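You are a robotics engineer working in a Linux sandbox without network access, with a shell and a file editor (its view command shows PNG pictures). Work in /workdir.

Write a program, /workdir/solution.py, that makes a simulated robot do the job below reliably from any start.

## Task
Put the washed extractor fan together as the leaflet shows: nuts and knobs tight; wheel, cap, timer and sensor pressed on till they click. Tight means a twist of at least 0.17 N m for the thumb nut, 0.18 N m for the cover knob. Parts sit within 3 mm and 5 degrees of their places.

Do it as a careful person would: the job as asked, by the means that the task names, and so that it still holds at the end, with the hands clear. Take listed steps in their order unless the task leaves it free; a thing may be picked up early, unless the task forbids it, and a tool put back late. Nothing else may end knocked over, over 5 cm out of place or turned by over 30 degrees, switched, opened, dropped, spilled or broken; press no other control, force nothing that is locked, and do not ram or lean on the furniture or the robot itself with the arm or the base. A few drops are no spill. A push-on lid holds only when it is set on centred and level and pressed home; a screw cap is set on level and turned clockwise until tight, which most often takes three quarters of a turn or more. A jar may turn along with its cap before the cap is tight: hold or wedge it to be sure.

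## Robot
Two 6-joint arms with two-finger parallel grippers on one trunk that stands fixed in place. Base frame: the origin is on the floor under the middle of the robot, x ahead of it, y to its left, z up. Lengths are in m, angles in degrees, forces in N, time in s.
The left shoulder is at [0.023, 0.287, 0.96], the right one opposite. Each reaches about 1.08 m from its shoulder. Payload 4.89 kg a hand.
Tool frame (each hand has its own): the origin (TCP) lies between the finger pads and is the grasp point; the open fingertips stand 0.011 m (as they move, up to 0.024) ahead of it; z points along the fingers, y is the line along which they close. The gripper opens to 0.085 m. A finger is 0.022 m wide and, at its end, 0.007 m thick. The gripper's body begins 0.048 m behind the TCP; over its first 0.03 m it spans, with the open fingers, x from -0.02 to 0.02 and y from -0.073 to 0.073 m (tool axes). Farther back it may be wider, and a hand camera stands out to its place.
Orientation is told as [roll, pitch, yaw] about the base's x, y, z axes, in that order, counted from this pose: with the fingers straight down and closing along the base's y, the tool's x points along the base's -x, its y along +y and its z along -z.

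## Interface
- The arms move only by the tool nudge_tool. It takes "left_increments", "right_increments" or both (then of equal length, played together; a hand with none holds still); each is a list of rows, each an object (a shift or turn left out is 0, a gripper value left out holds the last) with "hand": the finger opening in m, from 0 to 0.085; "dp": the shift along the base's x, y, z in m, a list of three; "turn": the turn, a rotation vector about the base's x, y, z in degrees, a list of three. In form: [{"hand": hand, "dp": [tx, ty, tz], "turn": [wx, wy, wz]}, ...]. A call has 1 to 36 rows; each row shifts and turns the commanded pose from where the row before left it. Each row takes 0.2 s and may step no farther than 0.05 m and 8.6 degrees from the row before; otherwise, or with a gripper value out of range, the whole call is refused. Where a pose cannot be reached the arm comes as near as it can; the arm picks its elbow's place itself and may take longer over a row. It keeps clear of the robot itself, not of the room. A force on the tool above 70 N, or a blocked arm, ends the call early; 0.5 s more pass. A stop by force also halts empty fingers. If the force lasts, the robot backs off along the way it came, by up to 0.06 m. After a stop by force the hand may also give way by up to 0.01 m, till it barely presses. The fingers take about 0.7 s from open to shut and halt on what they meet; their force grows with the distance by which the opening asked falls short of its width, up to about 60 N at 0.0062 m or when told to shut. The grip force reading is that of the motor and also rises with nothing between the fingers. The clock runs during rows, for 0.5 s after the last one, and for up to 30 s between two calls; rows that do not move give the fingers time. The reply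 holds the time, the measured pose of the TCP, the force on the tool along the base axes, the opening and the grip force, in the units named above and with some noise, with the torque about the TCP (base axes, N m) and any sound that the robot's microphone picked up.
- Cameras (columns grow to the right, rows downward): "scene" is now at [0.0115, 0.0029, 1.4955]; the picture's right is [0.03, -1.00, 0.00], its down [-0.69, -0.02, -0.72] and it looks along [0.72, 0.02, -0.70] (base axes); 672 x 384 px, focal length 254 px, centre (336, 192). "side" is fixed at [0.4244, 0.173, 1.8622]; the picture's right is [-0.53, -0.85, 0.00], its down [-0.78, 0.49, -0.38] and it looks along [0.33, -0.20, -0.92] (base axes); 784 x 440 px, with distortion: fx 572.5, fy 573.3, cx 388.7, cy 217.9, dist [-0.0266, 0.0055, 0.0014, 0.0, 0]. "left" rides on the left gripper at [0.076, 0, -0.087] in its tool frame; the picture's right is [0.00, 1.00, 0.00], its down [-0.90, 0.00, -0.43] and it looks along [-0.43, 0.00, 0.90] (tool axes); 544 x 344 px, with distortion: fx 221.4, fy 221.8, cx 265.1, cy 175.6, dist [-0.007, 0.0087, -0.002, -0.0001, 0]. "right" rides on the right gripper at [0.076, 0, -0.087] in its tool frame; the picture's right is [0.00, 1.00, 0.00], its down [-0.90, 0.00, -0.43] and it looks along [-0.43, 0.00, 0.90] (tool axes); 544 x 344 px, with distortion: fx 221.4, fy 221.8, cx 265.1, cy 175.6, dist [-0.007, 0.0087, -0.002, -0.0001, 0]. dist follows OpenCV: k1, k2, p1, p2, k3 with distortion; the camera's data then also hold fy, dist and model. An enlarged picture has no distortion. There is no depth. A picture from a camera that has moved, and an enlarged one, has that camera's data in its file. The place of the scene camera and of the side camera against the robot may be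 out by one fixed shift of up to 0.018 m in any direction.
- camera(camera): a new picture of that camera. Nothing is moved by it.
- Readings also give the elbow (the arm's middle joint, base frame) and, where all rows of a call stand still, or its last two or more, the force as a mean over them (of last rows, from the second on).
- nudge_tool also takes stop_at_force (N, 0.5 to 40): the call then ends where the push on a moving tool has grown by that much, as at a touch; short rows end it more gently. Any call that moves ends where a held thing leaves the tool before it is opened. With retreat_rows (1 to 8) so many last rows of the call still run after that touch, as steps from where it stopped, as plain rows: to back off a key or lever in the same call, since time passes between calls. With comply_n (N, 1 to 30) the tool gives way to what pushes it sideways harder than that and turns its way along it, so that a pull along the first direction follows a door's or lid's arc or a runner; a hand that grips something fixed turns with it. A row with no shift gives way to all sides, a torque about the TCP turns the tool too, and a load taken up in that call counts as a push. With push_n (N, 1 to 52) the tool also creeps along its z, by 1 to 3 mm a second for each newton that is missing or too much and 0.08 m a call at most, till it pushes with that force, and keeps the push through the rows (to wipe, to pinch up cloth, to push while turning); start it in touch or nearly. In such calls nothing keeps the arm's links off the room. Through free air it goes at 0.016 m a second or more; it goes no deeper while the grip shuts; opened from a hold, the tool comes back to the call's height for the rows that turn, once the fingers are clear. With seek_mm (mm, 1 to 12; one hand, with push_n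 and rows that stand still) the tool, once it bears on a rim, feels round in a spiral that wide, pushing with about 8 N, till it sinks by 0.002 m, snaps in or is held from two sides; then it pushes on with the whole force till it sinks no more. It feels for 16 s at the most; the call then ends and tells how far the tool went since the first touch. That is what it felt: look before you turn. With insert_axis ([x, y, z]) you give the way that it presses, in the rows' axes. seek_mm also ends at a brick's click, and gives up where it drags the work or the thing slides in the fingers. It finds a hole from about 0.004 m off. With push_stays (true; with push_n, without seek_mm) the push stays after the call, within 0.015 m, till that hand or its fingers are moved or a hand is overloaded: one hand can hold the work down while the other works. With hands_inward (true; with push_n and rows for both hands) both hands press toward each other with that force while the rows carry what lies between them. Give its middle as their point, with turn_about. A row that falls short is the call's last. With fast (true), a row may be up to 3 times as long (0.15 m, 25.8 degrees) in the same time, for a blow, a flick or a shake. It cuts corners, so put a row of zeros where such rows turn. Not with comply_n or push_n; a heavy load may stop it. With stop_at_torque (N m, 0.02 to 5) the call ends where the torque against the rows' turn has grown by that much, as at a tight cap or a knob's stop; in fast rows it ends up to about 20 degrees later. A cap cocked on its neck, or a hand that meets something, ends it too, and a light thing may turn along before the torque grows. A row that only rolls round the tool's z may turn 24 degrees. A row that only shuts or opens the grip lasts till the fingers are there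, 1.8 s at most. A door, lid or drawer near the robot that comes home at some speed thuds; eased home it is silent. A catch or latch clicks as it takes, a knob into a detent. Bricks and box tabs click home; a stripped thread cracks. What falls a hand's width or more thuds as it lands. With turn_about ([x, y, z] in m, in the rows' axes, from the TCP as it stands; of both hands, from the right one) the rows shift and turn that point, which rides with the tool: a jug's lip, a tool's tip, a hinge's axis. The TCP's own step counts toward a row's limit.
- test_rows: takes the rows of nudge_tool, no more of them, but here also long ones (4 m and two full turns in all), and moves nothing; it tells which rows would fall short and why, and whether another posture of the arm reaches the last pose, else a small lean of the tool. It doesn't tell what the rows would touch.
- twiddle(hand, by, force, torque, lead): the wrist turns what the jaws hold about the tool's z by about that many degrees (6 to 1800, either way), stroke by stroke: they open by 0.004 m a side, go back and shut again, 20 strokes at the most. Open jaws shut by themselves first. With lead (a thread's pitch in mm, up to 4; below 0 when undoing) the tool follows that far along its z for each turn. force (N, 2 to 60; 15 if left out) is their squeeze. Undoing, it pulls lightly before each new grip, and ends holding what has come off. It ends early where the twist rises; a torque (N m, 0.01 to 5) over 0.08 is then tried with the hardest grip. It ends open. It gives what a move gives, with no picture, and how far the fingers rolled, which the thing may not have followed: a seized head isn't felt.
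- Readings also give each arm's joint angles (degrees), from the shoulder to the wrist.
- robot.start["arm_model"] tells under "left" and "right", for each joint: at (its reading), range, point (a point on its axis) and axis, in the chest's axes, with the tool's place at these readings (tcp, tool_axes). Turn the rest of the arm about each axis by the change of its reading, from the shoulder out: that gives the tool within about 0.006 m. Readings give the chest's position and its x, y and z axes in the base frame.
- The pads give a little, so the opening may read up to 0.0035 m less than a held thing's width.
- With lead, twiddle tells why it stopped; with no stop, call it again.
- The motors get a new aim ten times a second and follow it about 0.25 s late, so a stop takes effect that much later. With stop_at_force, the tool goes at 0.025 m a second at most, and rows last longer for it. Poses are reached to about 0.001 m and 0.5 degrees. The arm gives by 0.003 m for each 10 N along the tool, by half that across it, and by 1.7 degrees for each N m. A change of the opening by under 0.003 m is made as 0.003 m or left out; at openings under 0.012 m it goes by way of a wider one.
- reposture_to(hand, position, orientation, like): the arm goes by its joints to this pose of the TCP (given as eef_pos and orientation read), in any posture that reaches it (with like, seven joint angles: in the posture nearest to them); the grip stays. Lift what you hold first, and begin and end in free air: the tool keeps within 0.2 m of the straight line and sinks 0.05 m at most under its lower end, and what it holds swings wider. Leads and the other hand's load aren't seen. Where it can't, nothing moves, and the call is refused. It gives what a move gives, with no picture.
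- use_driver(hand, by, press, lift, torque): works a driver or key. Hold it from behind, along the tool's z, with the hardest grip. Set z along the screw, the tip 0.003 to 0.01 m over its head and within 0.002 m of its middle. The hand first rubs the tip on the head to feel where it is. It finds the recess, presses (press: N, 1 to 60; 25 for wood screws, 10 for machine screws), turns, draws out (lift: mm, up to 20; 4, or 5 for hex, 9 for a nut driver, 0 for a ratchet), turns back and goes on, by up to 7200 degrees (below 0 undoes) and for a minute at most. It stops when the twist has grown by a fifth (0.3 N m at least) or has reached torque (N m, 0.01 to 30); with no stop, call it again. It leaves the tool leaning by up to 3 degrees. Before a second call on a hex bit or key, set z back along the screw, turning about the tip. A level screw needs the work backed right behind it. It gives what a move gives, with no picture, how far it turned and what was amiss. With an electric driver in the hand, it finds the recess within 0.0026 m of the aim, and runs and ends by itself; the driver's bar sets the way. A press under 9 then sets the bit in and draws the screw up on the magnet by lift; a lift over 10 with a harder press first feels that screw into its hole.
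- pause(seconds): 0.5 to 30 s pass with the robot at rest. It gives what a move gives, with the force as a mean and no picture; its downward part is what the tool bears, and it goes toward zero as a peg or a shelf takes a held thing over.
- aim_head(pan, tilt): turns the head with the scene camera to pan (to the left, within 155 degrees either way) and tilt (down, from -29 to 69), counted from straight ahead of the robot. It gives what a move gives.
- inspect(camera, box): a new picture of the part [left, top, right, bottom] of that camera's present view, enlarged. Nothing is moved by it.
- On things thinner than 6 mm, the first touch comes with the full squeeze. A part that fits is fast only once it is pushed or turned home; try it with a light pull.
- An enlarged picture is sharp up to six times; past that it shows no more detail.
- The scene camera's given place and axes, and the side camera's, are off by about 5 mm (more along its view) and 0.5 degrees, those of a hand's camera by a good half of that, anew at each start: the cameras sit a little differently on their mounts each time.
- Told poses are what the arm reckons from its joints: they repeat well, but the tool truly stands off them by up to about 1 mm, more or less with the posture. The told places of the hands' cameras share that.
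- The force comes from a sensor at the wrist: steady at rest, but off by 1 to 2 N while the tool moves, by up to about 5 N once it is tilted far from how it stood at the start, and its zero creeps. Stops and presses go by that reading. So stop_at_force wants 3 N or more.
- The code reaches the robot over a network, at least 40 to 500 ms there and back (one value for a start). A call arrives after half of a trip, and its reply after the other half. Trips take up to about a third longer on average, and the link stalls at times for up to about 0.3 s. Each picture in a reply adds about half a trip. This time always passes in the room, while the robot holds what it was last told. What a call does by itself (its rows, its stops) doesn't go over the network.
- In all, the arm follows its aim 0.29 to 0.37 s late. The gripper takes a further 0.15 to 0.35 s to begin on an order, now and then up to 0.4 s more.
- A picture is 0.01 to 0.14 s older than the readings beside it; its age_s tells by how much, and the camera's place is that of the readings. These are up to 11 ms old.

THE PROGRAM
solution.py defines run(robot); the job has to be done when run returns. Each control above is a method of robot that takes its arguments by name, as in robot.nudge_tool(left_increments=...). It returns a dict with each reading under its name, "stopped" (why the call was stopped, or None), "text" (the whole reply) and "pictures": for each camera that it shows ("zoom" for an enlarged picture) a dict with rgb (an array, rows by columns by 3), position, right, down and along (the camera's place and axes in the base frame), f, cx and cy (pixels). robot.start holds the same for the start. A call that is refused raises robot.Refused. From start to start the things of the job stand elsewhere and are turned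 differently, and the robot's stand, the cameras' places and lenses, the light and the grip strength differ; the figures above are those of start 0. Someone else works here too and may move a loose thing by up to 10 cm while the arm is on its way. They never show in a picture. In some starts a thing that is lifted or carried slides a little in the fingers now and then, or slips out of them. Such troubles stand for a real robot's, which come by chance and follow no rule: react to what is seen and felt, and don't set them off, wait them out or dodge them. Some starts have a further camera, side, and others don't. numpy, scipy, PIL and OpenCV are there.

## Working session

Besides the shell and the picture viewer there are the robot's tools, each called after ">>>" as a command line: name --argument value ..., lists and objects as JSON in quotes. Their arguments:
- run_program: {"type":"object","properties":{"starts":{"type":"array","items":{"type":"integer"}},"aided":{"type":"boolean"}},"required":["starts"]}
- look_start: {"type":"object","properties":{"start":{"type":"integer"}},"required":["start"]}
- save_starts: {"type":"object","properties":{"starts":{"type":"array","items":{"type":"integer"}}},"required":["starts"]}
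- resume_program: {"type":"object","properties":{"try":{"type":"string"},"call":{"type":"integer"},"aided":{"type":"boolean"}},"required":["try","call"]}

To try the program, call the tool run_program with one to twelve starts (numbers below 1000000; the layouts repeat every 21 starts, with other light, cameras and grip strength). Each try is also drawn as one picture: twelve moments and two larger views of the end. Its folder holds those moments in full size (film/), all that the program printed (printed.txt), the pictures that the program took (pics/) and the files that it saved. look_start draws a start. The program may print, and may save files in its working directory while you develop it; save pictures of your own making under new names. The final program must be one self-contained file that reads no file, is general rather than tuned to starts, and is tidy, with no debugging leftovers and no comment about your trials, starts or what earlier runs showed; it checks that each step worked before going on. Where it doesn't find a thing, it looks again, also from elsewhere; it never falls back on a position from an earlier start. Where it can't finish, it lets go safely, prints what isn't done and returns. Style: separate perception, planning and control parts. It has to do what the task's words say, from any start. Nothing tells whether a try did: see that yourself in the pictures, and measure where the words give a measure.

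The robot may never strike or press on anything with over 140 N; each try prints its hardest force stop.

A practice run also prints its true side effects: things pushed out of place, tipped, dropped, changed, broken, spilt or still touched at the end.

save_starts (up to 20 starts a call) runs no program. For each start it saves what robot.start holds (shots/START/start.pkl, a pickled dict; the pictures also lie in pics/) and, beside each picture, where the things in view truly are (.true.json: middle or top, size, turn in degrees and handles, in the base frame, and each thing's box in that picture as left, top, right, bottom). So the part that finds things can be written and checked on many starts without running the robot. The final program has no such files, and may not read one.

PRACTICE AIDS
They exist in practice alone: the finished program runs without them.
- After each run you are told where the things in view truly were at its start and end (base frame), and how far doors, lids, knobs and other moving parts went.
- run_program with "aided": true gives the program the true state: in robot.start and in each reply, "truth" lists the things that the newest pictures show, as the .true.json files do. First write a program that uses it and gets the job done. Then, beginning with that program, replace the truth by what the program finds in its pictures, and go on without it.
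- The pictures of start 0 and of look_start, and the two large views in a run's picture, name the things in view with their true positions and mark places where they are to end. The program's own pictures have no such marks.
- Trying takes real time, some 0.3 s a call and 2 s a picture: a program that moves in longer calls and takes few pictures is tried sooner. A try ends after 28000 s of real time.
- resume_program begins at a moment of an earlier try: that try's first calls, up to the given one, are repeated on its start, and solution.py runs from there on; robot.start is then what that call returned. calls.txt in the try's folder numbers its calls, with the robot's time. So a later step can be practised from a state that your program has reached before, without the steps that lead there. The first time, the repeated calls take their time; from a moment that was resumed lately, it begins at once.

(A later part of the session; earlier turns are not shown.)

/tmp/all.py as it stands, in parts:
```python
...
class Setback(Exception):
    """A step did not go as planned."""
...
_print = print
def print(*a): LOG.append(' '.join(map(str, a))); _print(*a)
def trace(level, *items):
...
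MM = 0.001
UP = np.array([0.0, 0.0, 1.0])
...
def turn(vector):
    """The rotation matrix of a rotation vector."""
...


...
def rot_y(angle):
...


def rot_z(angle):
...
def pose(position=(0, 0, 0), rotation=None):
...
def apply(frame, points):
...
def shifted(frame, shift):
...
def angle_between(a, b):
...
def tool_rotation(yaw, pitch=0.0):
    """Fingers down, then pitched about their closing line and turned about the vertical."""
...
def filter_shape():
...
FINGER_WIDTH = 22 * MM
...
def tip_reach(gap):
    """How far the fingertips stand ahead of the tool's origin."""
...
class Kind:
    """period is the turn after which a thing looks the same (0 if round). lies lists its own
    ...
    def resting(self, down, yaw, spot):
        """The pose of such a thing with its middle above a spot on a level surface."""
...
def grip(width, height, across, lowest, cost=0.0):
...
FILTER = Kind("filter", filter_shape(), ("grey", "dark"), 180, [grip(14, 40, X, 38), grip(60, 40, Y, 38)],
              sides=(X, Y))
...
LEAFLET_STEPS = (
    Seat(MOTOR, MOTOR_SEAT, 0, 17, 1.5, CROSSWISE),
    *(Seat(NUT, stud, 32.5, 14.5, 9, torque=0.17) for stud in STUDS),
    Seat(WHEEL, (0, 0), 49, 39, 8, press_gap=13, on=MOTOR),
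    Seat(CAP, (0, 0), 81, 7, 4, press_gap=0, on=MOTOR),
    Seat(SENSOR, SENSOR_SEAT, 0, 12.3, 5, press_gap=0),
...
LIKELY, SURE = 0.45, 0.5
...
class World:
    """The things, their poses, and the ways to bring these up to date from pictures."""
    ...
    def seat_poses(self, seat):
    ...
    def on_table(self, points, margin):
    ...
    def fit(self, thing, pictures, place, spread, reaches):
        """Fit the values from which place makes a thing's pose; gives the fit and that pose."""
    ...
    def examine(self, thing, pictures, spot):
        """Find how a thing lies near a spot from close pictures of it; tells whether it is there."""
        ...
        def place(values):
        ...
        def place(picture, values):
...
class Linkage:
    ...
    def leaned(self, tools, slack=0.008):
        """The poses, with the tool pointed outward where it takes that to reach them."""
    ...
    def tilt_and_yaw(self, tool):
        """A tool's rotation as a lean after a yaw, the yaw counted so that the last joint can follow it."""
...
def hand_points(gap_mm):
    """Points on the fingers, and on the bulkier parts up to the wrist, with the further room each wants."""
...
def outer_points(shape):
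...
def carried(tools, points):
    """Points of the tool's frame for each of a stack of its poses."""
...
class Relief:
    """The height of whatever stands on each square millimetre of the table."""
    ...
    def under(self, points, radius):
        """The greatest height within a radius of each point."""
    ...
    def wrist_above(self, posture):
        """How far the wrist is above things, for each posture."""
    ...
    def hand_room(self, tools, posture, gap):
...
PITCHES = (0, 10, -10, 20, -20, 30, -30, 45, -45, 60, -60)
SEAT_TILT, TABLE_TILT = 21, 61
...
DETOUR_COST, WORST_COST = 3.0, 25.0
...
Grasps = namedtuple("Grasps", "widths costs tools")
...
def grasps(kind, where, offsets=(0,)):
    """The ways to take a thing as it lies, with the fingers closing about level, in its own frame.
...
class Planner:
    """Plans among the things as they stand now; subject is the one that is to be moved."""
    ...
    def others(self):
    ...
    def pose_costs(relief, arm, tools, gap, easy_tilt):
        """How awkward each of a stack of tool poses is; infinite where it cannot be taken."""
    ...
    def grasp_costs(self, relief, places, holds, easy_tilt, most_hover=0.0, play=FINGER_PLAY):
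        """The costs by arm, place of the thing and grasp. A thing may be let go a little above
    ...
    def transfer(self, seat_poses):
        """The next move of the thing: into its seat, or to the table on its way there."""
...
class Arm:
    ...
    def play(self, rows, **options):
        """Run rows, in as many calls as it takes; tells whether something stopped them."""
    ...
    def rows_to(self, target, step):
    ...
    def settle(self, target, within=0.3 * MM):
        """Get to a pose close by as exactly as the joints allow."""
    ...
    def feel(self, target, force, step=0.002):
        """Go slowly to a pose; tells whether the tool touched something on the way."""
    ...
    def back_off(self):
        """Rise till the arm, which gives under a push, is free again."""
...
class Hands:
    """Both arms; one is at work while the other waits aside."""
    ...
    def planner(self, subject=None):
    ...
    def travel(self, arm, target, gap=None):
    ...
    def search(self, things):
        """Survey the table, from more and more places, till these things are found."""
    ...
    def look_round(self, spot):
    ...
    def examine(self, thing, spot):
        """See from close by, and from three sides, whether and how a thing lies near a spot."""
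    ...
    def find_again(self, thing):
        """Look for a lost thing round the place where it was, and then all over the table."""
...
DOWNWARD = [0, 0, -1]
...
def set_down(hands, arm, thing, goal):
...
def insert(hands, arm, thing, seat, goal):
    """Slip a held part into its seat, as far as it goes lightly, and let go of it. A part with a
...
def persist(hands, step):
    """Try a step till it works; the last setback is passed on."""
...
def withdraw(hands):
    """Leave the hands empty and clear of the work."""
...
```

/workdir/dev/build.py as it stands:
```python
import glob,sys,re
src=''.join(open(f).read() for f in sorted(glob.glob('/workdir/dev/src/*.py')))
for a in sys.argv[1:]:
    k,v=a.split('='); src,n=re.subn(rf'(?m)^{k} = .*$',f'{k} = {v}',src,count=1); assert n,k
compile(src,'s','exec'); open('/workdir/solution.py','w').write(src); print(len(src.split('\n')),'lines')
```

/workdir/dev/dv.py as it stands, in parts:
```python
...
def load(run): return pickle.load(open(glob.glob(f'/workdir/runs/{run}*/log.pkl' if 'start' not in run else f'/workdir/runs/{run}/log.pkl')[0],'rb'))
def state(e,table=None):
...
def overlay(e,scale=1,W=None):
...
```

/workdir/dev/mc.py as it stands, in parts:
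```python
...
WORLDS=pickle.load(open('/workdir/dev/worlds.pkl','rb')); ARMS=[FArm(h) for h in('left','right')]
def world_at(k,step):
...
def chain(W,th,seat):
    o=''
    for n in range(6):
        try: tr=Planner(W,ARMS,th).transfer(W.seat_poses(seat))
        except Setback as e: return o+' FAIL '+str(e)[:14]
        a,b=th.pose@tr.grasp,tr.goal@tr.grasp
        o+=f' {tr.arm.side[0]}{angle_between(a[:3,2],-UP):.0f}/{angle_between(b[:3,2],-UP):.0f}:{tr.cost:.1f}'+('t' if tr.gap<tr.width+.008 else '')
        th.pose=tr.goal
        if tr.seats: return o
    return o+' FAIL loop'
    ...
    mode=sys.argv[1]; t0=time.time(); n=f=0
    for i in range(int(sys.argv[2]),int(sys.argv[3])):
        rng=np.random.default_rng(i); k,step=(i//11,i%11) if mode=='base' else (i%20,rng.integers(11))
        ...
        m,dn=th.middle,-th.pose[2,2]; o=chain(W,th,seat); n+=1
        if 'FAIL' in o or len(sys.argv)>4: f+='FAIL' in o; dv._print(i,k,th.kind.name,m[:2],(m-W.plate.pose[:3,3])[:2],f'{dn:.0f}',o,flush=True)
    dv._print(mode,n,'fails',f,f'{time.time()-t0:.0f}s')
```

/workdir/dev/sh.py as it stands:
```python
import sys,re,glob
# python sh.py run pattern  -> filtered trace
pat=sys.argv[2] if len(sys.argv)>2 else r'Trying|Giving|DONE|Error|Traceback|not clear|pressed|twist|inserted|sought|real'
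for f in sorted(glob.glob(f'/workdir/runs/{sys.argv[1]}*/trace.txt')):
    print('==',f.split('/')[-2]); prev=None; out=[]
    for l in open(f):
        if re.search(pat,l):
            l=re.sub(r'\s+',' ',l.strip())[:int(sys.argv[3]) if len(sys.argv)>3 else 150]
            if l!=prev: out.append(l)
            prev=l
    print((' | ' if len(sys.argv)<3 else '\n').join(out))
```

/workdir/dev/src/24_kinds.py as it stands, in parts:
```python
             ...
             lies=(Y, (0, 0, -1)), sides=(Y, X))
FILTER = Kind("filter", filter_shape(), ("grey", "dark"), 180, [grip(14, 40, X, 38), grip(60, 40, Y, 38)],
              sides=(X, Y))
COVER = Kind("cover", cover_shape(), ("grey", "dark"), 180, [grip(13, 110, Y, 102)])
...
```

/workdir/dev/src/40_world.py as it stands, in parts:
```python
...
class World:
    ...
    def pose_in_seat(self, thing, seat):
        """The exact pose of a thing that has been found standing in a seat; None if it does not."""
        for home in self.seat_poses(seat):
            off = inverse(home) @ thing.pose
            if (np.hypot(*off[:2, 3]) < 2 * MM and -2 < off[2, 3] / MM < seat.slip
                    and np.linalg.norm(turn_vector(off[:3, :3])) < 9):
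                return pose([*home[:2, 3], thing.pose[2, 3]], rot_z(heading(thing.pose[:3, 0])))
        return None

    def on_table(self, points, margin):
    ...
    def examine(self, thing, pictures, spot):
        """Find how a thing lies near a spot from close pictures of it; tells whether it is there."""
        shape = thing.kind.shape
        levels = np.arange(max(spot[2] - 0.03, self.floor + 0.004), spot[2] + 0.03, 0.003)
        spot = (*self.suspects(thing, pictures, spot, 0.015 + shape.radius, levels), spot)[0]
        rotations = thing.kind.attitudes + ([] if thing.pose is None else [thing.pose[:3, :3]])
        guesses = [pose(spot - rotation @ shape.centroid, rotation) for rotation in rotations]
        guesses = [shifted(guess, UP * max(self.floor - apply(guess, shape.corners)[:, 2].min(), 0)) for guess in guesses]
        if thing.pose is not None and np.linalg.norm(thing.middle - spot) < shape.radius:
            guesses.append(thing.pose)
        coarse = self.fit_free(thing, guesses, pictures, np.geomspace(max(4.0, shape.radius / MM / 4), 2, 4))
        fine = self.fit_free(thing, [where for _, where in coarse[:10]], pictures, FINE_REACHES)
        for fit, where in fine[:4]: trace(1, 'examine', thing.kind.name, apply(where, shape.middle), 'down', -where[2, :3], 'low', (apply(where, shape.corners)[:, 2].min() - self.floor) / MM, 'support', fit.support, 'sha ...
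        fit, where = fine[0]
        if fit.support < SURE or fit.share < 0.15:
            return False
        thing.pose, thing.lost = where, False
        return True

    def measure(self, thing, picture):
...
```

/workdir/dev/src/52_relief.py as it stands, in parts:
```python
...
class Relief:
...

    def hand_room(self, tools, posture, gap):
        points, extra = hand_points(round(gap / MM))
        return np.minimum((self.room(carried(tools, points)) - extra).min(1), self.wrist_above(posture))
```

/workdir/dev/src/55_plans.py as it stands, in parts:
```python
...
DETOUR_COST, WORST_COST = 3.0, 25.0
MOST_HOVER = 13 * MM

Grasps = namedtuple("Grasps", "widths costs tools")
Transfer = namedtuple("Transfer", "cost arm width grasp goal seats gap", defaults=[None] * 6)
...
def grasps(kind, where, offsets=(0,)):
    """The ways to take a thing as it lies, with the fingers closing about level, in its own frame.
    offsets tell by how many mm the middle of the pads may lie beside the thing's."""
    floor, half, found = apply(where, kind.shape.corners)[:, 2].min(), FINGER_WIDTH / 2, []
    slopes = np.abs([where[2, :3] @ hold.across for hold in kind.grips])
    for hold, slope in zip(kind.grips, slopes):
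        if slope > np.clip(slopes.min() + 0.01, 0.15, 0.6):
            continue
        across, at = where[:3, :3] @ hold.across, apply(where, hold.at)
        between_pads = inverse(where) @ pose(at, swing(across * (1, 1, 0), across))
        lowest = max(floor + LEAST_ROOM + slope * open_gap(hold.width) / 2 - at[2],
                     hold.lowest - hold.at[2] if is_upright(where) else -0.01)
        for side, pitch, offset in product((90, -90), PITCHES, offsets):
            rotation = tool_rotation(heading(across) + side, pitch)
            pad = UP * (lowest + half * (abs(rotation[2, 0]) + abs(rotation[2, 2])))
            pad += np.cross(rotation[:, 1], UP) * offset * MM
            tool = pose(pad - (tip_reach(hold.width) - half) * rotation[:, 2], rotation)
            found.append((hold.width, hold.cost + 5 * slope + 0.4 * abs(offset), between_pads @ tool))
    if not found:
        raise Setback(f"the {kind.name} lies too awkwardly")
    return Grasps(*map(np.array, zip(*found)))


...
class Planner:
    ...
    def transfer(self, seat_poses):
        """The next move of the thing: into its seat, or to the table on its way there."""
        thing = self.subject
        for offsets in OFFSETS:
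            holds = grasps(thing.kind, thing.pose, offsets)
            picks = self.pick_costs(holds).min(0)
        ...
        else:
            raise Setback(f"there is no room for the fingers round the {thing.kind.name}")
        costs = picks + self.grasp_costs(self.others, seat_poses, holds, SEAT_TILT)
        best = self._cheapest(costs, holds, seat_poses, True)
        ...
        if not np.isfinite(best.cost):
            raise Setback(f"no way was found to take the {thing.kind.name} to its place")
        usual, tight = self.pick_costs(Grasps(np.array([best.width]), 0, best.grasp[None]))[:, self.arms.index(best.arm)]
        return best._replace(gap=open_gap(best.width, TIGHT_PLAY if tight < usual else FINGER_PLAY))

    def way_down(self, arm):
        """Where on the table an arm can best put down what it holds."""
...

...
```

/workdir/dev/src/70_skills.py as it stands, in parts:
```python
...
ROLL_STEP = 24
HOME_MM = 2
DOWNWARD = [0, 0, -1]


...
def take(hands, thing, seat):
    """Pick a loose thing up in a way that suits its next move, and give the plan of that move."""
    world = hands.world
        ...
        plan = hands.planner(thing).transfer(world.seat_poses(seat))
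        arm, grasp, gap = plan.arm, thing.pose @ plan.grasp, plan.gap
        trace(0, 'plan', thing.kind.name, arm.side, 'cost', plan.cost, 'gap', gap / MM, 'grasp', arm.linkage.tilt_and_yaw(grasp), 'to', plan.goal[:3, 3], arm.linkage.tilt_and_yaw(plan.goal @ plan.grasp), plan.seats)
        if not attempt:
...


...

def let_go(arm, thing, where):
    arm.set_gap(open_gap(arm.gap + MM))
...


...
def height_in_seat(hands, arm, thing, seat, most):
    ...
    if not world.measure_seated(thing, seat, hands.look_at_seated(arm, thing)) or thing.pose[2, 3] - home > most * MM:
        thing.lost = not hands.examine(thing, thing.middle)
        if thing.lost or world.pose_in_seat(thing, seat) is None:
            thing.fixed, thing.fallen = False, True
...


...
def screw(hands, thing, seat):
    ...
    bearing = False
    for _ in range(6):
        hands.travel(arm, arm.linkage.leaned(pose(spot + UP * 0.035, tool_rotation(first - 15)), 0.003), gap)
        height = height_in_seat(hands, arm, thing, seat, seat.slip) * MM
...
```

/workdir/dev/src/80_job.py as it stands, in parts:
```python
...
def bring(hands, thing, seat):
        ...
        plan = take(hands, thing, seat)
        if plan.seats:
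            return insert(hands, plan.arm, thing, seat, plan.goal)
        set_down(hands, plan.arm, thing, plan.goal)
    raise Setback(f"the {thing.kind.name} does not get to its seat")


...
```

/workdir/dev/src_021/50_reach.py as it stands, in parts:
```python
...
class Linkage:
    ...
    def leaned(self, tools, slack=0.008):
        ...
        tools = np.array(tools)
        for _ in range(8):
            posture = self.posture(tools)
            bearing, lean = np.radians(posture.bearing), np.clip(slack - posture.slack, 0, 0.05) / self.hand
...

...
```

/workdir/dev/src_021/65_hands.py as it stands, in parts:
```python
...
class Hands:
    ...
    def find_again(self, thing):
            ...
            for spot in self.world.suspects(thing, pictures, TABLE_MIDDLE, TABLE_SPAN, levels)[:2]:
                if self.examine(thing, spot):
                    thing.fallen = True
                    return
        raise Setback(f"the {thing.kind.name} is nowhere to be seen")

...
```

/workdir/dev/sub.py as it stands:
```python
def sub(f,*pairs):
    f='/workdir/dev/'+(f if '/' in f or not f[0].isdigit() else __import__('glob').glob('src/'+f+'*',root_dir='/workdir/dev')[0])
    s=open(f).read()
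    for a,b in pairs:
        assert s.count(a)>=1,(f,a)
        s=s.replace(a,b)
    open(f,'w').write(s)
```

```bash
cd /workdir/dev; cat /sys/fs/cgroup/memory.max /sys/fs/cgroup/memory.events /sys/fs/cgroup/memory.peak 2>/dev/null; free -m; cat > e.py <<'EOF'
from mc import *
import resource
P=dv._print
W,th,seat=world_at(13,5)
th.pose=pose([0.677,-0.2,0.7405],turn([.2,.1,72]))
t0=time.time(); tr=Planner(W,ARMS,th).transfer(W.seat_poses(seat)); P(tr.cost,time.time()-t0,resource.getrusage(0).ru_maxrss/1e3,'MB',len(hand_points(28)[0]))
EOF
python e.py
```

```text
               total        used        free      shared  buff/cache   available
Mem:            3984         323        3704          13         159        3660
Swap:              0           0           0
0.5229836304880449 5.371020793914795 2099.352 MB 1386
```

View /workdir/runs/028_start4/film.png

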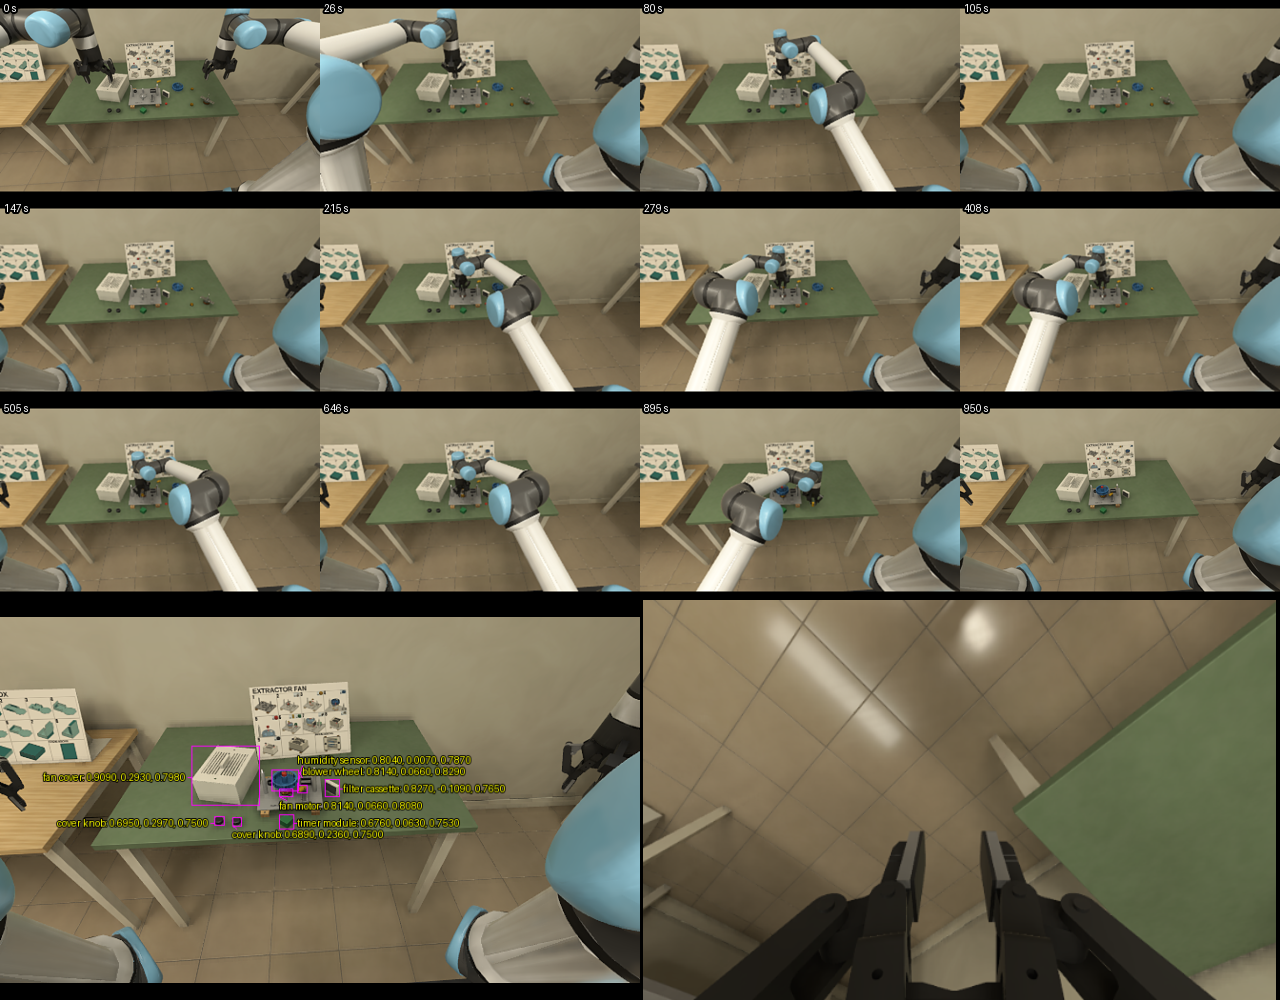

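```bash
cd /workdir/dev; cat > e.py <<'EOF'
from dv import *
ims=[]
for run,idx in (('028_start4',(74,75,76)),('028_start25',(110,111,112)),('028_start38',(20,21,48))):
    L=load(run)
    for i in idx:
        im=overlay(L[i]); ims.append(cv2.resize(im,(544,344)))
cv2.imwrite('/tmp/a.png',np.vstack([np.hstack(ims[i:i+3]) for i in (0,3,6)]))
L=load('028_start38'); 
for t in L[-1]['things']:
    if t[0] in('cap','base plate'): dv_p=_print(t[0],t[1][:3,3])
EOF
python e.py
```

```text
Traceback (most recent call last):
  File "/workdir/dev/e.py", line 10, in <module>
    if t[0] in('cap','base plate'): dv_p=_print(t[0],t[1][:3,3])
                                         ^^^^^^
NameError: name '_print' is not defined. Did you mean: 'print'?
```

View /tmp/a.png

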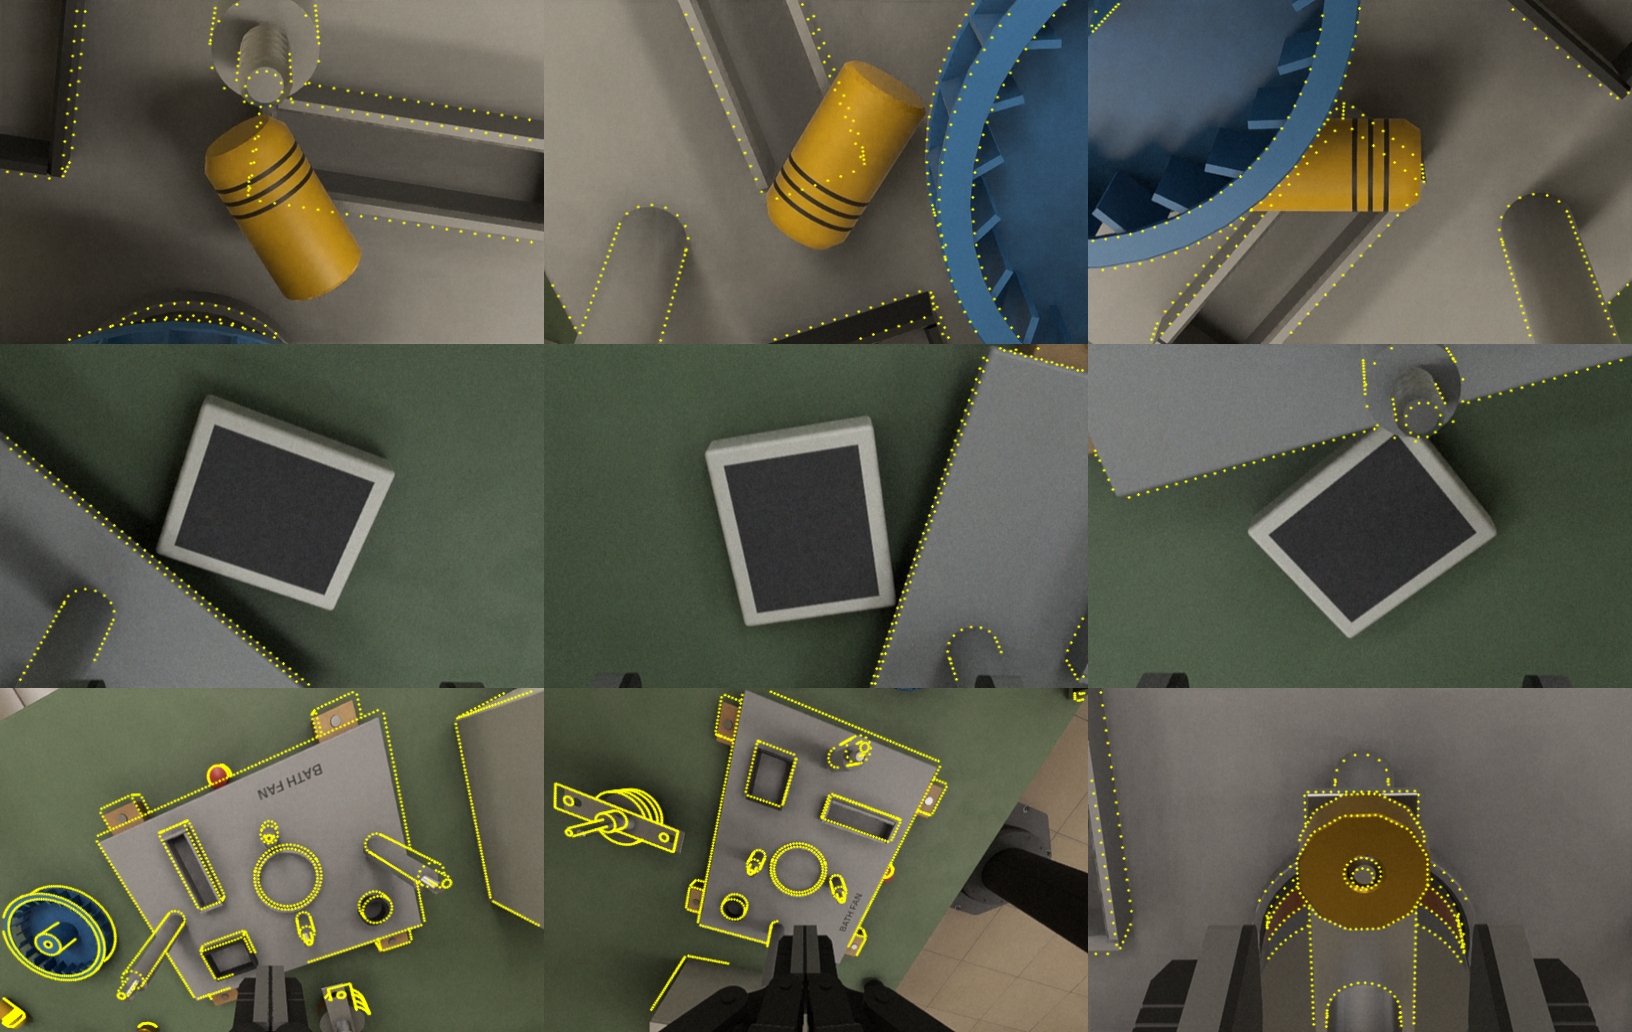

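```bash
cd /workdir/dev; cp -r src src_028; cat > e1.py <<'EOF'
from sub import sub
sub('52',
('''    def hand_room(self, tools, posture, gap):
        points, extra = hand_points(round(gap / MM))
        return np.minimum((self.room(carried(tools, points)) - extra).min(1), self.wrist_above(posture))
''','''    def hand_room(self, tools, posture, gap):
        points, extra = hand_points(round(gap / MM))
        batches = np.array_split(tools, len(tools) // 100 + 1)
        room = np.concatenate([(self.room(carried(batch, points)) - extra).min(1) for batch in batches])
        return np.minimum(room, self.wrist_above(posture))
'''))
sub('24',('''FILTER = Kind("filter", filter_shape(), ("grey", "dark"), 180, [grip(14, 40, X, 38), grip(60, 40, Y, 38)],
              sides=(X, Y))''','''FILTER = Kind("filter", filter_shape(), ("grey", "dark"), 180,
              [grip(14, 40, X, 38), grip(60, 40, Y, 38), grip(50, 25, Z, 0, cost=2)], sides=(X, Y))'''))
sub('55',
('''    if not found:
        raise Setback(f"the {kind.name} lies too awkwardly")
    return Grasps(*map(np.array, zip(*found)))
''','''    return Grasps(*map(np.array, zip(*found))) if found else Grasps(np.zeros(0), np.zeros(0), np.zeros((0, 4, 4)))


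def touches(thing, floor):
    """Poses of the shut fingers with their tips on top of a thing, and what each costs."""
    own, centre = Relief(floor, [thing]), apply(thing.pose, thing.kind.shape.centroid)
    spots = centre + np.array([(x, y, 0) for x, y in product((0, 1, -1), repeat=2)]) * thing.kind.shape.radius / 4
    spots[:, 2] = own.under(spots, 0.006)
    tools, costs = [], []
    for spot, yaw, pitch in product(spots[spots[:, 2] > spots[0, 2] - MM], range(0, 360, 15), PITCHES[:9]):
        rotation = tool_rotation(yaw, pitch)
        for edge in ([-np.sign(rotation[2, 0])] if pitch else (0, 0.6, -0.6)):
            tools.append(pose(spot - rotation @ (edge * FINGER_WIDTH / 2, 0, tip_reach(0)), rotation))
            costs.append(abs(edge) + np.linalg.norm((spot - centre)[:2]) / 0.004)
    return np.array(tools), np.array(costs)
'''),
('''        """The next move of the thing: into its seat, or to the table on its way there."""''',
 '''        """The next move of the thing: into its seat, or to the table on its way there; None if there is none."""'''),
('''            raise Setback(f"there is no room for the fingers round the {thing.kind.name}")
''','''            return None
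'''),
('''            raise Setback(f"no way was found to take the {thing.kind.name} to its place")
''','''            return None
'''),
('''    def way_down(self, arm):''','''    def _slides(self):
        """Level shifts that take the thing past nothing, those that leave it easiest to grasp first."""
        thing, parts = self.subject, np.linspace(0, 1, 17)[:, None, None]
        points, holds = apply(thing.pose, outer_points(thing.kind.shape)), grasps(thing.kind, thing.pose)
        options = []
        for angle, length in product(range(0, 360, 15), DRAG_LENGTHS):
            shift = rot_z(angle)[:, 0] * length
            way = points + parts * shift
            blocked = (self.others.under(way, 0.001) > way[..., 2] + 0.003).sum(1)
            if blocked.max() <= blocked[0] and not blocked[-1] and self.world.on_table(way[-1], 0.03).all():
                pick = self.grasp_costs(self.others, shifted(thing.pose, shift)[None], holds, TABLE_TILT)
                near = [(self.others.under(way[-1], more) > thing.floor + 0.003).any() for more in (0.01, 0.02, 0.03)]
                options.append((pick.min(initial=WORST_COST) + sum(near) + length / 0.03, shift))
        return [shift for _, shift in sorted(options, key=lambda option: option[0])]

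    def drag(self):
        """An arm, its pose on top of the thing, and the shift by which to draw that to a better place."""
        tools, costs = touches(self.subject, self.world.floor)
        starts = [costs + self.pose_costs(self.others, arm, tools, 0, SEAT_TILT) for arm in self.arms]
        for shift in self._slides():
            totals = np.array(starts)
            for total, arm in zip(totals, self.arms):
                for part in np.linspace(1, 0, round(np.linalg.norm(shift) / 0.01), endpoint=False):
                    able = np.isfinite(total)
                    total[able] += 0.1 * self.pose_costs(self.others, arm, pose(part * shift) @ tools[able], 0, SEAT_TILT)
            if np.isfinite(totals).any():
                arm, tool = np.unravel_index(np.argmin(totals), totals.shape)
                return self.arms[arm], tools[tool], shift
        raise Setback(f"there is no way to get at the {self.subject.kind.name}")

    def way_down(self, arm):'''),
('''MOST_HOVER = 13 * MM
''','''MOST_HOVER = 13 * MM
DRAG_LENGTHS = (0.02, 0.04, 0.07)
'''))
sub('70',
('''and give the plan of that move."""''','''and give the plan of that move;
    None if it cannot be picked up as it lies."""'''),
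('''        arm, grasp, gap = plan.arm, thing.pose @ plan.grasp, plan.gap
''','''        if plan is None and attempt:
            return None
        if plan is None:
            if not hands.examine(thing, thing.middle):
                raise Setback(f"the {thing.kind.name} is not where it was")
            continue
        arm, grasp, gap = plan.arm, thing.pose @ plan.grasp, plan.gap
'''),
('''def let_go(arm, thing, where):''','''def drag(hands, thing):
    """Draw a thing out of a tight spot with the fingertips pressed lightly on it."""
    arm, tool, shift = hands.planner(thing).drag()
    trace(0, 'drag', thing.kind.name, arm.side, thing.middle, arm.linkage.tilt_and_yaw(tool), shift)
    hands.travel(arm, arm.linkage.leaned(shifted(tool, UP * 0.01), 0.003), 0)
    arm.settle(arm.linkage.leaned(shifted(tool, UP * 0.005), 0.003), within=0.8 * MM)
    thing.lost = thing.fallen = True
    if arm.feel(shifted(tool, -UP * 0.004), 3):
        arm.play(arm.rows_to(shifted(arm.tool, shift), 0.004), push_n=DRAG_FORCE, insert_axis=DOWNWARD)
        thing.pose = shifted(thing.pose, shift)
    arm.back_off()


def let_go(arm, thing, where):'''),
('''HOME_MM = 2
''','''HOME_MM = 2
DRAG_FORCE = 4
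'''),
('''        thing.lost = not hands.examine(thing, thing.middle)
        if thing.lost or world.pose_in_seat''','''        if not hands.examine(thing, thing.middle) or world.pose_in_seat'''))
sub('40',('''        if fit.support < SURE or fit.share < 0.15:
            return False
        thing.pose, thing.lost = where, False
        return True
''','''        thing.lost = fit.support < SURE or fit.share < 0.15
        if not thing.lost:
            thing.pose, thing.fallen = where, True
        return not thing.lost
'''))
sub('65',('''                if self.examine(thing, spot):
                    thing.fallen = True
                    return''','''                if self.examine(thing, spot):
                    return'''))
sub('80',('''    for _ in range(6):
        if thing.lost:''','''    for _ in range(8):
        if thing.lost:'''),
('''        if plan.seats:
            return insert(hands, plan.arm, thing, seat, plan.goal)
        set_down(hands, plan.arm, thing, plan.goal)
''','''        if plan is None:
            drag(hands, thing)
        elif plan.seats:
            return insert(hands, plan.arm, thing, seat, plan.goal)
        else:
            set_down(hands, plan.arm, thing, plan.goal)
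'''))
EOF
python e1.py; grep -n "fallen" src/*.py | cut -c1-170
```

```text
src/24_kinds.py:95:    if any; a fallen one may lie in any way; held is its pose in the frame of the tool while a hand has it."""
src/24_kinds.py:101:    fallen: bool = False
src/40_world.py:39:    if is_upright(thing.pose) or thing.fallen:
src/40_world.py:154:                if not thing.fixed and not thing.fallen:
src/40_world.py:168:        """Where some pictures show paint like a fallen thing's that nothing else accounts for.
src/40_world.py:198:            thing.pose, thing.fallen = where, True
src/70_skills.py:64:    thing.lost = thing.fallen = True
src/70_skills.py:90:    thing.lost = thing.fallen = thing.fallen or abs(height_over(arm, thing, goal)) > 3
src/70_skills.py:104:    thing.fallen = True
src/70_skills.py:147:            thing.fixed, thing.fallen = False, True
src/80_job.py:65:        thing.lost = thing.fallen = True
src/99_debug.py:8:        things=[(t.kind.name, None if t.pose is None else t.pose.copy(), t.lost, t.fixed, t.fallen, t.held) for t in w.things]))
```

```bash
cd /workdir/dev; python - <<'EOF'
s=open('mc.py').read()
s=s.replace('''        try: tr=Planner(W,ARMS,th).transfer(W.seat_poses(seat))
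        except Setback as e: return o+' FAIL '+str(e)[:14]
''','''        tr=Planner(W,ARMS,th).transfer(W.seat_poses(seat))
        if tr is None:
            t0=time.time()
            try: arm,tool,shift=Planner(W,ARMS,th).drag()
            except Setback as e: return o+' FAIL '+str(e)[:14]
            o+=f' DRAG {arm.side[0]}{angle_between(tool[:3,2],-UP):.0f} {shift[:2]} {time.time()-t0:.0f}s'; th.pose=shifted(th.pose,shift); continue
''').replace("for i in range(int(sys.argv[2]),int(sys.argv[3])):","for i in (range(int(sys.argv[2]),int(sys.argv[3])) if ',' not in sys.argv[2] else map(int,sys.argv[2].split(','))):").replace("if 'FAIL' in o or len","if 'FAIL' in o or 'DRAG' in o or len")
open('mc.py','w').write(s)
EOF
(python mc.py fall 9,95,104,153 0 v &  python mc.py move 25,136,204,233 0 v; wait)
cat > e.py <<'EOF'
from mc import *
P=dv._print
for run,name,step in (('028_start4','sensor',5),('028_start25','filter',7),('028_start38','cap',4)):
    L=load(run); W,_=state(L[-1]); W.table_corners=WORLDS[int(run[9:])%21][1]
    th=next(t for t in W.things if t.kind.name==name)
    if name=='sensor': th.pose=pose([0.8061,0.0036,0.7877],rot_z(-141)@rot_y(90))@pose([0,0,-.017])
    if name=='filter': th.pose=FILTER.resting(np.array([-1.,0,0]),-156,np.array([.7936,-.1023,.74]))
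    if name=='cap': P(th.middle,W.plate.pose[:3,3]); th.pose=pose([.669,-.006,.74])
    P(run,chain(W,th,LEAFLET_STEPS[step]))
EOF
python e.py; grep -n . ../runs/028_start4/calls.txt | tail -22 | tr '\n' ';'; grep -n . ../runs/028_start25/calls.txt | tail -18 | tr '\n' ';'; tail -8 ../runs/028_start38/calls.txt | tr '\n' ';'
```

```text
25 5 sensor [ 1.025 -0.081] [ 0.21  -0.031] -0  DRAG r30 [-0.019 -0.005] 0s r20/20:9.5 r45/45:9.9 l10/10:2.5
9 9 cap [ 0.661 -0.072] [-0.103 -0.123] -0  DRAG r0 [-0.   -0.04] 3s r60/30:9.1
136 16 knob [0.999 0.   ] [0.234 0.05 ] -1  DRAG l45 [-0.035  0.02 ] 1s l20/20:4.2
204 4 cover [0.972 0.298] [0.157 0.249] -1  DRAG l10 [-0.035  0.02 ] 0s l0/0:0.7
233 13 thumb nut [0.661 0.043] [-0.105 -0.056] -1  DRAG l0 [-0.04  0.  ] 4s l0/0:0.5
move 4 fails 0 18s
95 15 cap [ 0.97  -0.113] [ 0.105 -0.014] 1  DRAG r20 [ 0.01  -0.017] 1s r20/20:13.2 r45/45:20.9 r45/45:12.5
104 4 filter [ 0.794 -0.091] [-0.021 -0.141] -0  r20/20:10.8 r45/45:7.6 r0/0:0.6
153 13 filter [ 0.634 -0.035] [-0.132 -0.134] -0  r0/0:9.6 r45/45:7.6 r0/0:0.6
fall 4 fails 0 40s
028_start4  r60/30:11.2 l0/0:0.5
028_start25  r0/0:9.7 r45/45:7.6 r0/0:0.6
[ 0.673 -0.007  0.746] [0.764 0.    0.764]
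028_start38  r0/0:4.6
286:286 887.7 s nudge_tool;287:287 887.8 s camera;288:288 888.0 s inspect;289:289 891.8 s nudge_tool;290:290 891.9 s inspect;291:291 894.7 s nudge_tool;292:292 896.5 s nudge_tool;293:293 900.2 s nudge_tool;294:294 904.4 s nudge_tool;295:295 904.5 s camera;296:296 909.9 s nudge_tool;297:297 910.0 s camera;298:298 915.1 s nudge_tool;299:299 915.2 s camera;300:300 925.8 s nudge_tool;301:301 927.1 s nudge_tool;302:302 927.2 s inspect;303:303 932.3 s nudge_tool;304:304 932.4 s inspect;305:305 937.5 s nudge_tool;306:306 937.5 s inspect;307:307 950.2 s nudge_tool;404:404 1181.0 s nudge_tool;405:405 1189.0 s nudge_tool;406:406 1190.5 s nudge_tool;407:407 1192.0 s nudge_tool;408:408 1198.6 s nudge_tool;409:409 1198.7 s camera;410:410 1203.8 s nudge_tool;411:411 1203.8 s camera;412:412 1209.1 s nudge_tool;413:413 1209.2 s camera;414:414 1218.2 s nudge_tool;415:415 1220.2 s nudge_tool;416:416 1220.3 s inspect;417:417 1225.7 s nudge_tool;418:418 1225.8 s inspect;419:419 1231.4 s nudge_tool;420:420 1231.5 s inspect;421:421 1247.1 s nudge_tool;219 753.7 s nudge_tool;220 755.2 s nudge_tool;221 756.7 s nudge_tool;222 758.6 s nudge_tool;223 760.1 s nudge_tool;224 763.5 s nudge_tool;225 763.8 s inspect;226 779.1 s nudge_tool;
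```

```bash
cd /workdir/dev; cat >> src/99_debug.py <<'EOF'


DRAGTEST = 0
if DRAGTEST:
    def _run(robot):
        hands = Hands(robot, World())
        persist(hands, partial(get_ready, hands))
        for thing in hands.world.things[3:10] + hands.world.things[11:12] + hands.world.things[1:2]:
            try:
                hands.look_round(thing.middle); hands.examine(thing, thing.middle)
                before = thing.middle
                drag(hands, thing); planned = thing.middle - before
                hands.find_again(thing)
                print(thing.kind.name, 'planned', (planned / MM).round(), 'went', ((thing.middle - before) / MM).round(), 'up', thing.pose[2, 2].round(2))
            except Setback as setback:
                print(thing.kind.name, setback)
        withdraw(hands)
EOF
python build.py ATTEMPTS=6 DRAGTEST=1
```

```text
2249 lines
```

>>> run_program --starts '[4,17,9]' --aided true

```text
start 4: the program ran to its end; ended at 1080 s after 341 calls; force stops 0; side effects: none; picture: runs/029_start4/film.png
truly, at the start (base frame, m): fan motor middle [0.735, -0.402, 0.784], turned 133.0 degrees; filter cassette middle [0.827, -0.109, 0.765], turned -42.0 degrees; fan cover middle [0.909, 0.293, 0.798], turned 167.0 degrees; thumb nut middle [0.894, -0.33, 0.746], turned -148.0 degrees; thumb nut middle [0.718, -0.287, 0.746], turned 129.0 degrees; blower wheel middle [0.924, -0.215, 0.756], turned 143.0 degrees; shaft cap middle [0.739, -0.103, 0.746], turned 120.0 degrees; timer module middle [0.676, 0.063, 0.753], turned 50.0 degrees; humidity sensor middle [1.012, -0.064, 0.749], turned -67.0 degrees; cover knob middle [0.695, 0.297, 0.75], turned 101.0 degrees; cover knob middle [0.689, 0.236, 0.75], turned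 -39.0 degrees
truly, at the end (base frame, m): fan motor middle [0.735, -0.402, 0.784], turned 133.0 degrees; filter cassette middle [0.822, -0.128, 0.765], turned -42.0 degrees; fan cover middle [0.896, 0.289, 0.798], turned 167.0 degrees; thumb nut middle [0.894, -0.349, 0.746], turned -148.0 degrees; thumb nut middle [0.718, -0.306, 0.746], turned 129.0 degrees; blower wheel middle [0.846, -0.255, 0.756], turned 140.0 degrees; shaft cap middle [0.757, -0.113, 0.746], turned 120.0 degrees; timer module middle [0.676, 0.043, 0.753], turned 50.0 degrees; humidity sensor middle [1.01, -0.064, 0.749], turned -157.0 degrees; cover knob middle [0.711, 0.297, 0.75], turned 101.0 degrees; cover knob middle [0.689, 0.236, 0.75], turned -39.0 degrees
wheel planned [  0. -20.   0.] went [  0. -20.  -0.] up 1.0
timer planned [  0. -20.   0.] went [ -0. -20.  -0.] up 0.02
cap planned [ 17. -10.   0.] went [ 17. -10.  -0.] up 1.0
thumb nut planned [  0. -20.   0.] went [  0. -19.  -0.] up 1.0
thumb nut planned [  0. -20.   0.] went [  0. -20.  -0.] up 1.0
sensor planned [-19.   5.   0.] went [-3.  3. -0.] up 0.0
filter planned [ -5. -19.   0.] went [ -5. -20.   0.] up -1.0
knob planned [20.  0.  0.] went [16.  0. -0.] up 1.0
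cover planned [-19.  -5.   0.] went [-13.  -3.  -0.] up 1.0
real 813 cpu 126

start 17: the program ran to its end; ended at 1105 s after 345 calls; force stops 0; side effects: none; picture: runs/029_start17/film.png
truly, at the start (base frame, m): fan motor middle [0.933, 0.017, 0.784], turned 86.0 degrees; filter cassette middle [0.599, -0.233, 0.765], turned 38.0 degrees; fan cover middle [0.774, 0.297, 0.798], turned 94.0 degrees; thumb nut middle [0.871, -0.285, 0.746], turned -156.0 degrees; thumb nut middle [0.884, -0.204, 0.746], turned 140.0 degrees; blower wheel middle [0.738, -0.21, 0.756], turned -25.0 degrees; shaft cap middle [0.669, -0.006, 0.746], turned 151.0 degrees; timer module middle [0.691, -0.442, 0.753], turned 111.0 degrees; humidity sensor middle [0.799, -0.33, 0.749], turned 12.0 degrees; cover knob middle [0.638, 0.306, 0.75], turned -139.0 degrees; cover knob middle [0.607, 0.156, 0.75], turned -50.0 degrees
truly, at the end (base frame, m): fan motor middle [0.933, 0.017, 0.784], turned 86.0 degrees; filter cassette middle [0.633, -0.253, 0.765], turned 38.0 degrees; fan cover middle [0.774, 0.279, 0.798], turned 94.0 degrees; thumb nut middle [0.871, -0.303, 0.746], turned -156.0 degrees; thumb nut middle [0.865, -0.209, 0.746], turned 140.0 degrees; blower wheel middle [0.721, -0.199, 0.756], turned -25.0 degrees; shaft cap middle [0.635, 0.013, 0.746], turned 151.0 degrees; timer module middle [0.696, -0.423, 0.753], turned 111.0 degrees; humidity sensor middle [0.799, -0.322, 0.749], turned 101.0 degrees; cover knob middle [0.638, 0.306, 0.75], turned -139.0 degrees; cover knob middle [0.615, 0.17, 0.75], turned -51.0 degrees
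wheel planned [-17.  10.   0.] went [-17.  10.   0.] up 1.0
timer planned [ 5. 19.  0.] went [ 5. 19. -0.] up -0.0
cap planned [-35.  20.   0.] went [-34.  19.  -0.] up 1.0
thumb nut planned [-19.  -5.   0.] went [-19.  -5.  -0.] up 1.0
thumb nut planned [  0. -20.   0.] went [  0. -18.  -0.] up 1.0
sensor planned [ 0. 20.  0.] went [-6.  7.  0.] up -0.01
filter planned [ 35. -20.   0.] went [ 34. -20.   0.] up -1.0
knob planned [10. 17.  0.] went [ 8. 14.  0.] up 1.0
cover planned [  0. -20.   0.] went [  0. -17.  -0.] up 1.0
real 841 cpu 116

start 9: the program ran to its end; ended at 1251 s after 345 calls; force stops 0; side effects: none; picture: runs/029_start9/film.png
truly, at the start (base frame, m): fan motor middle [0.687, -0.226, 0.784], turned 172.0 degrees; filter cassette middle [0.689, -0.342, 0.765], turned 123.0 degrees; fan cover middle [0.877, 0.296, 0.798], turned -91.0 degrees; thumb nut middle [0.894, 0.091, 0.746], turned -43.0 degrees; thumb nut middle [0.719, -0.402, 0.746], turned -24.0 degrees; blower wheel middle [0.867, -0.239, 0.756], turned -17.0 degrees; shaft cap middle [0.609, -0.021, 0.746], turned 113.0 degrees; timer module middle [0.742, -0.11, 0.753], turned 95.0 degrees; humidity sensor middle [0.617, -0.069, 0.749], turned 179.0 degrees; cover knob middle [0.708, 0.207, 0.75], turned 76.0 degrees; cover knob middle [0.734, 0.366, 0.75], turned 121.0 degrees
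truly, at the end (base frame, m): fan motor middle [0.687, -0.226, 0.784], turned 172.0 degrees; filter cassette middle [0.675, -0.356, 0.765], turned 123.0 degrees; fan cover middle [0.878, 0.306, 0.798], turned -91.0 degrees; thumb nut middle [0.903, 0.075, 0.746], turned -43.0 degrees; thumb nut middle [0.731, -0.389, 0.746], turned -24.0 degrees; blower wheel middle [0.868, -0.257, 0.756], turned -17.0 degrees; shaft cap middle [0.609, -0.002, 0.746], turned 113.0 degrees; timer module middle [0.747, -0.129, 0.753], turned 95.0 degrees; humidity sensor middle [0.618, -0.073, 0.749], turned -91.0 degrees; cover knob middle [0.708, 0.207, 0.75], turned 76.0 degrees; cover knob middle [0.731, 0.381, 0.75], turned 122.0 degrees
wheel planned [  0. -20.   0.] went [  1. -18.   0.] up 1.0
timer planned [  5. -19.   0.] went [  5. -19.  -0.] up 0.0
cap planned [ 0. 20.  0.] went [ 0. 19.  0.] up 1.0
thumb nut planned [ 10. -17.   0.] went [ 10. -16.  -0.] up 1.0
thumb nut planned [14. 14.  0.] went [12. 12.  1.] up 1.0
sensor planned [  5. -19.   0.] went [ 4. -4. -0.] up -0.0
filter planned [-14. -14.   0.] went [-14. -14.   1.] up -1.0
knob planned [-5. 19.  0.] went [-3. 15. -0.] up 1.0
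cover planned [ 0. 20.  0.] went [ 1. 10. -0.] up 1.0
real 881 cpu 119
```

```bash
cd /workdir/dev; python sh.py 029_start17 'examine filter' 150 | head -4; cat > e.py <<'EOF'
from dv import *
import re
i=int(re.search(r'\[(\d+)\] examine filter',open('../runs/029_start17/trace.txt').read())[1])
L=load('029_start17'); ims=[cv2.resize(L[j]['pic']['rgb'][:,:,::-1],(544,344)) for j in (i-2,i-1,i)]
L=load('028_start25'); ims+=[cv2.resize(L[j]['pic']['rgb'][:,:,::-1],(544,344)) for j in (110,111,112)]
cv2.imwrite('/tmp/a.png',np.vstack([np.hstack(ims[:3]),np.hstack(ims[3:])]))
EOF
python e.py; ls ../runs | head -40 | tr '\n' ' '; ls ../runs/001*/pics | head -30 | tr '\n' ' '
```

```text
== 029_start17
[101] examine filter [ 0.5984 -0.2334 0.7655] down [ 0.0004 -0.0003 1. ] low 0.49 support 0.83 share 0.74 evidence 422.77
[101] examine filter [ 0.5984 -0.2334 0.7655] down [ 0.0004 -0.0005 1. ] low 0.49 support 0.83 share 0.74 evidence 422.51
[101] examine filter [ 0.5984 -0.2334 0.7646] down [-0.0012 -0.0025 -1. ] low -0.49 support 0.82 share 0.74 evidence 410.76
002_start0 003_start0 004_start0 005_start0 006_start0 007_start0 008_start0 009_start0 010_start0 011_start0 012_start0 013_start0 014_start1 014_start10 014_start11 014_start12 014_start2 014_start3 014_start4 014_start5 014_start6 014_start7 014_start8 014_start9 015_start3 016_start0 017_start0 018_start0 018_start1 018_start2 018_start3 018_start4 018_start5 019_start0 019_start2 019_start3 019_start5 020_start0 020_start2 020_start3 ls: cannot access '../runs/001*/pics': No such file or directory
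```

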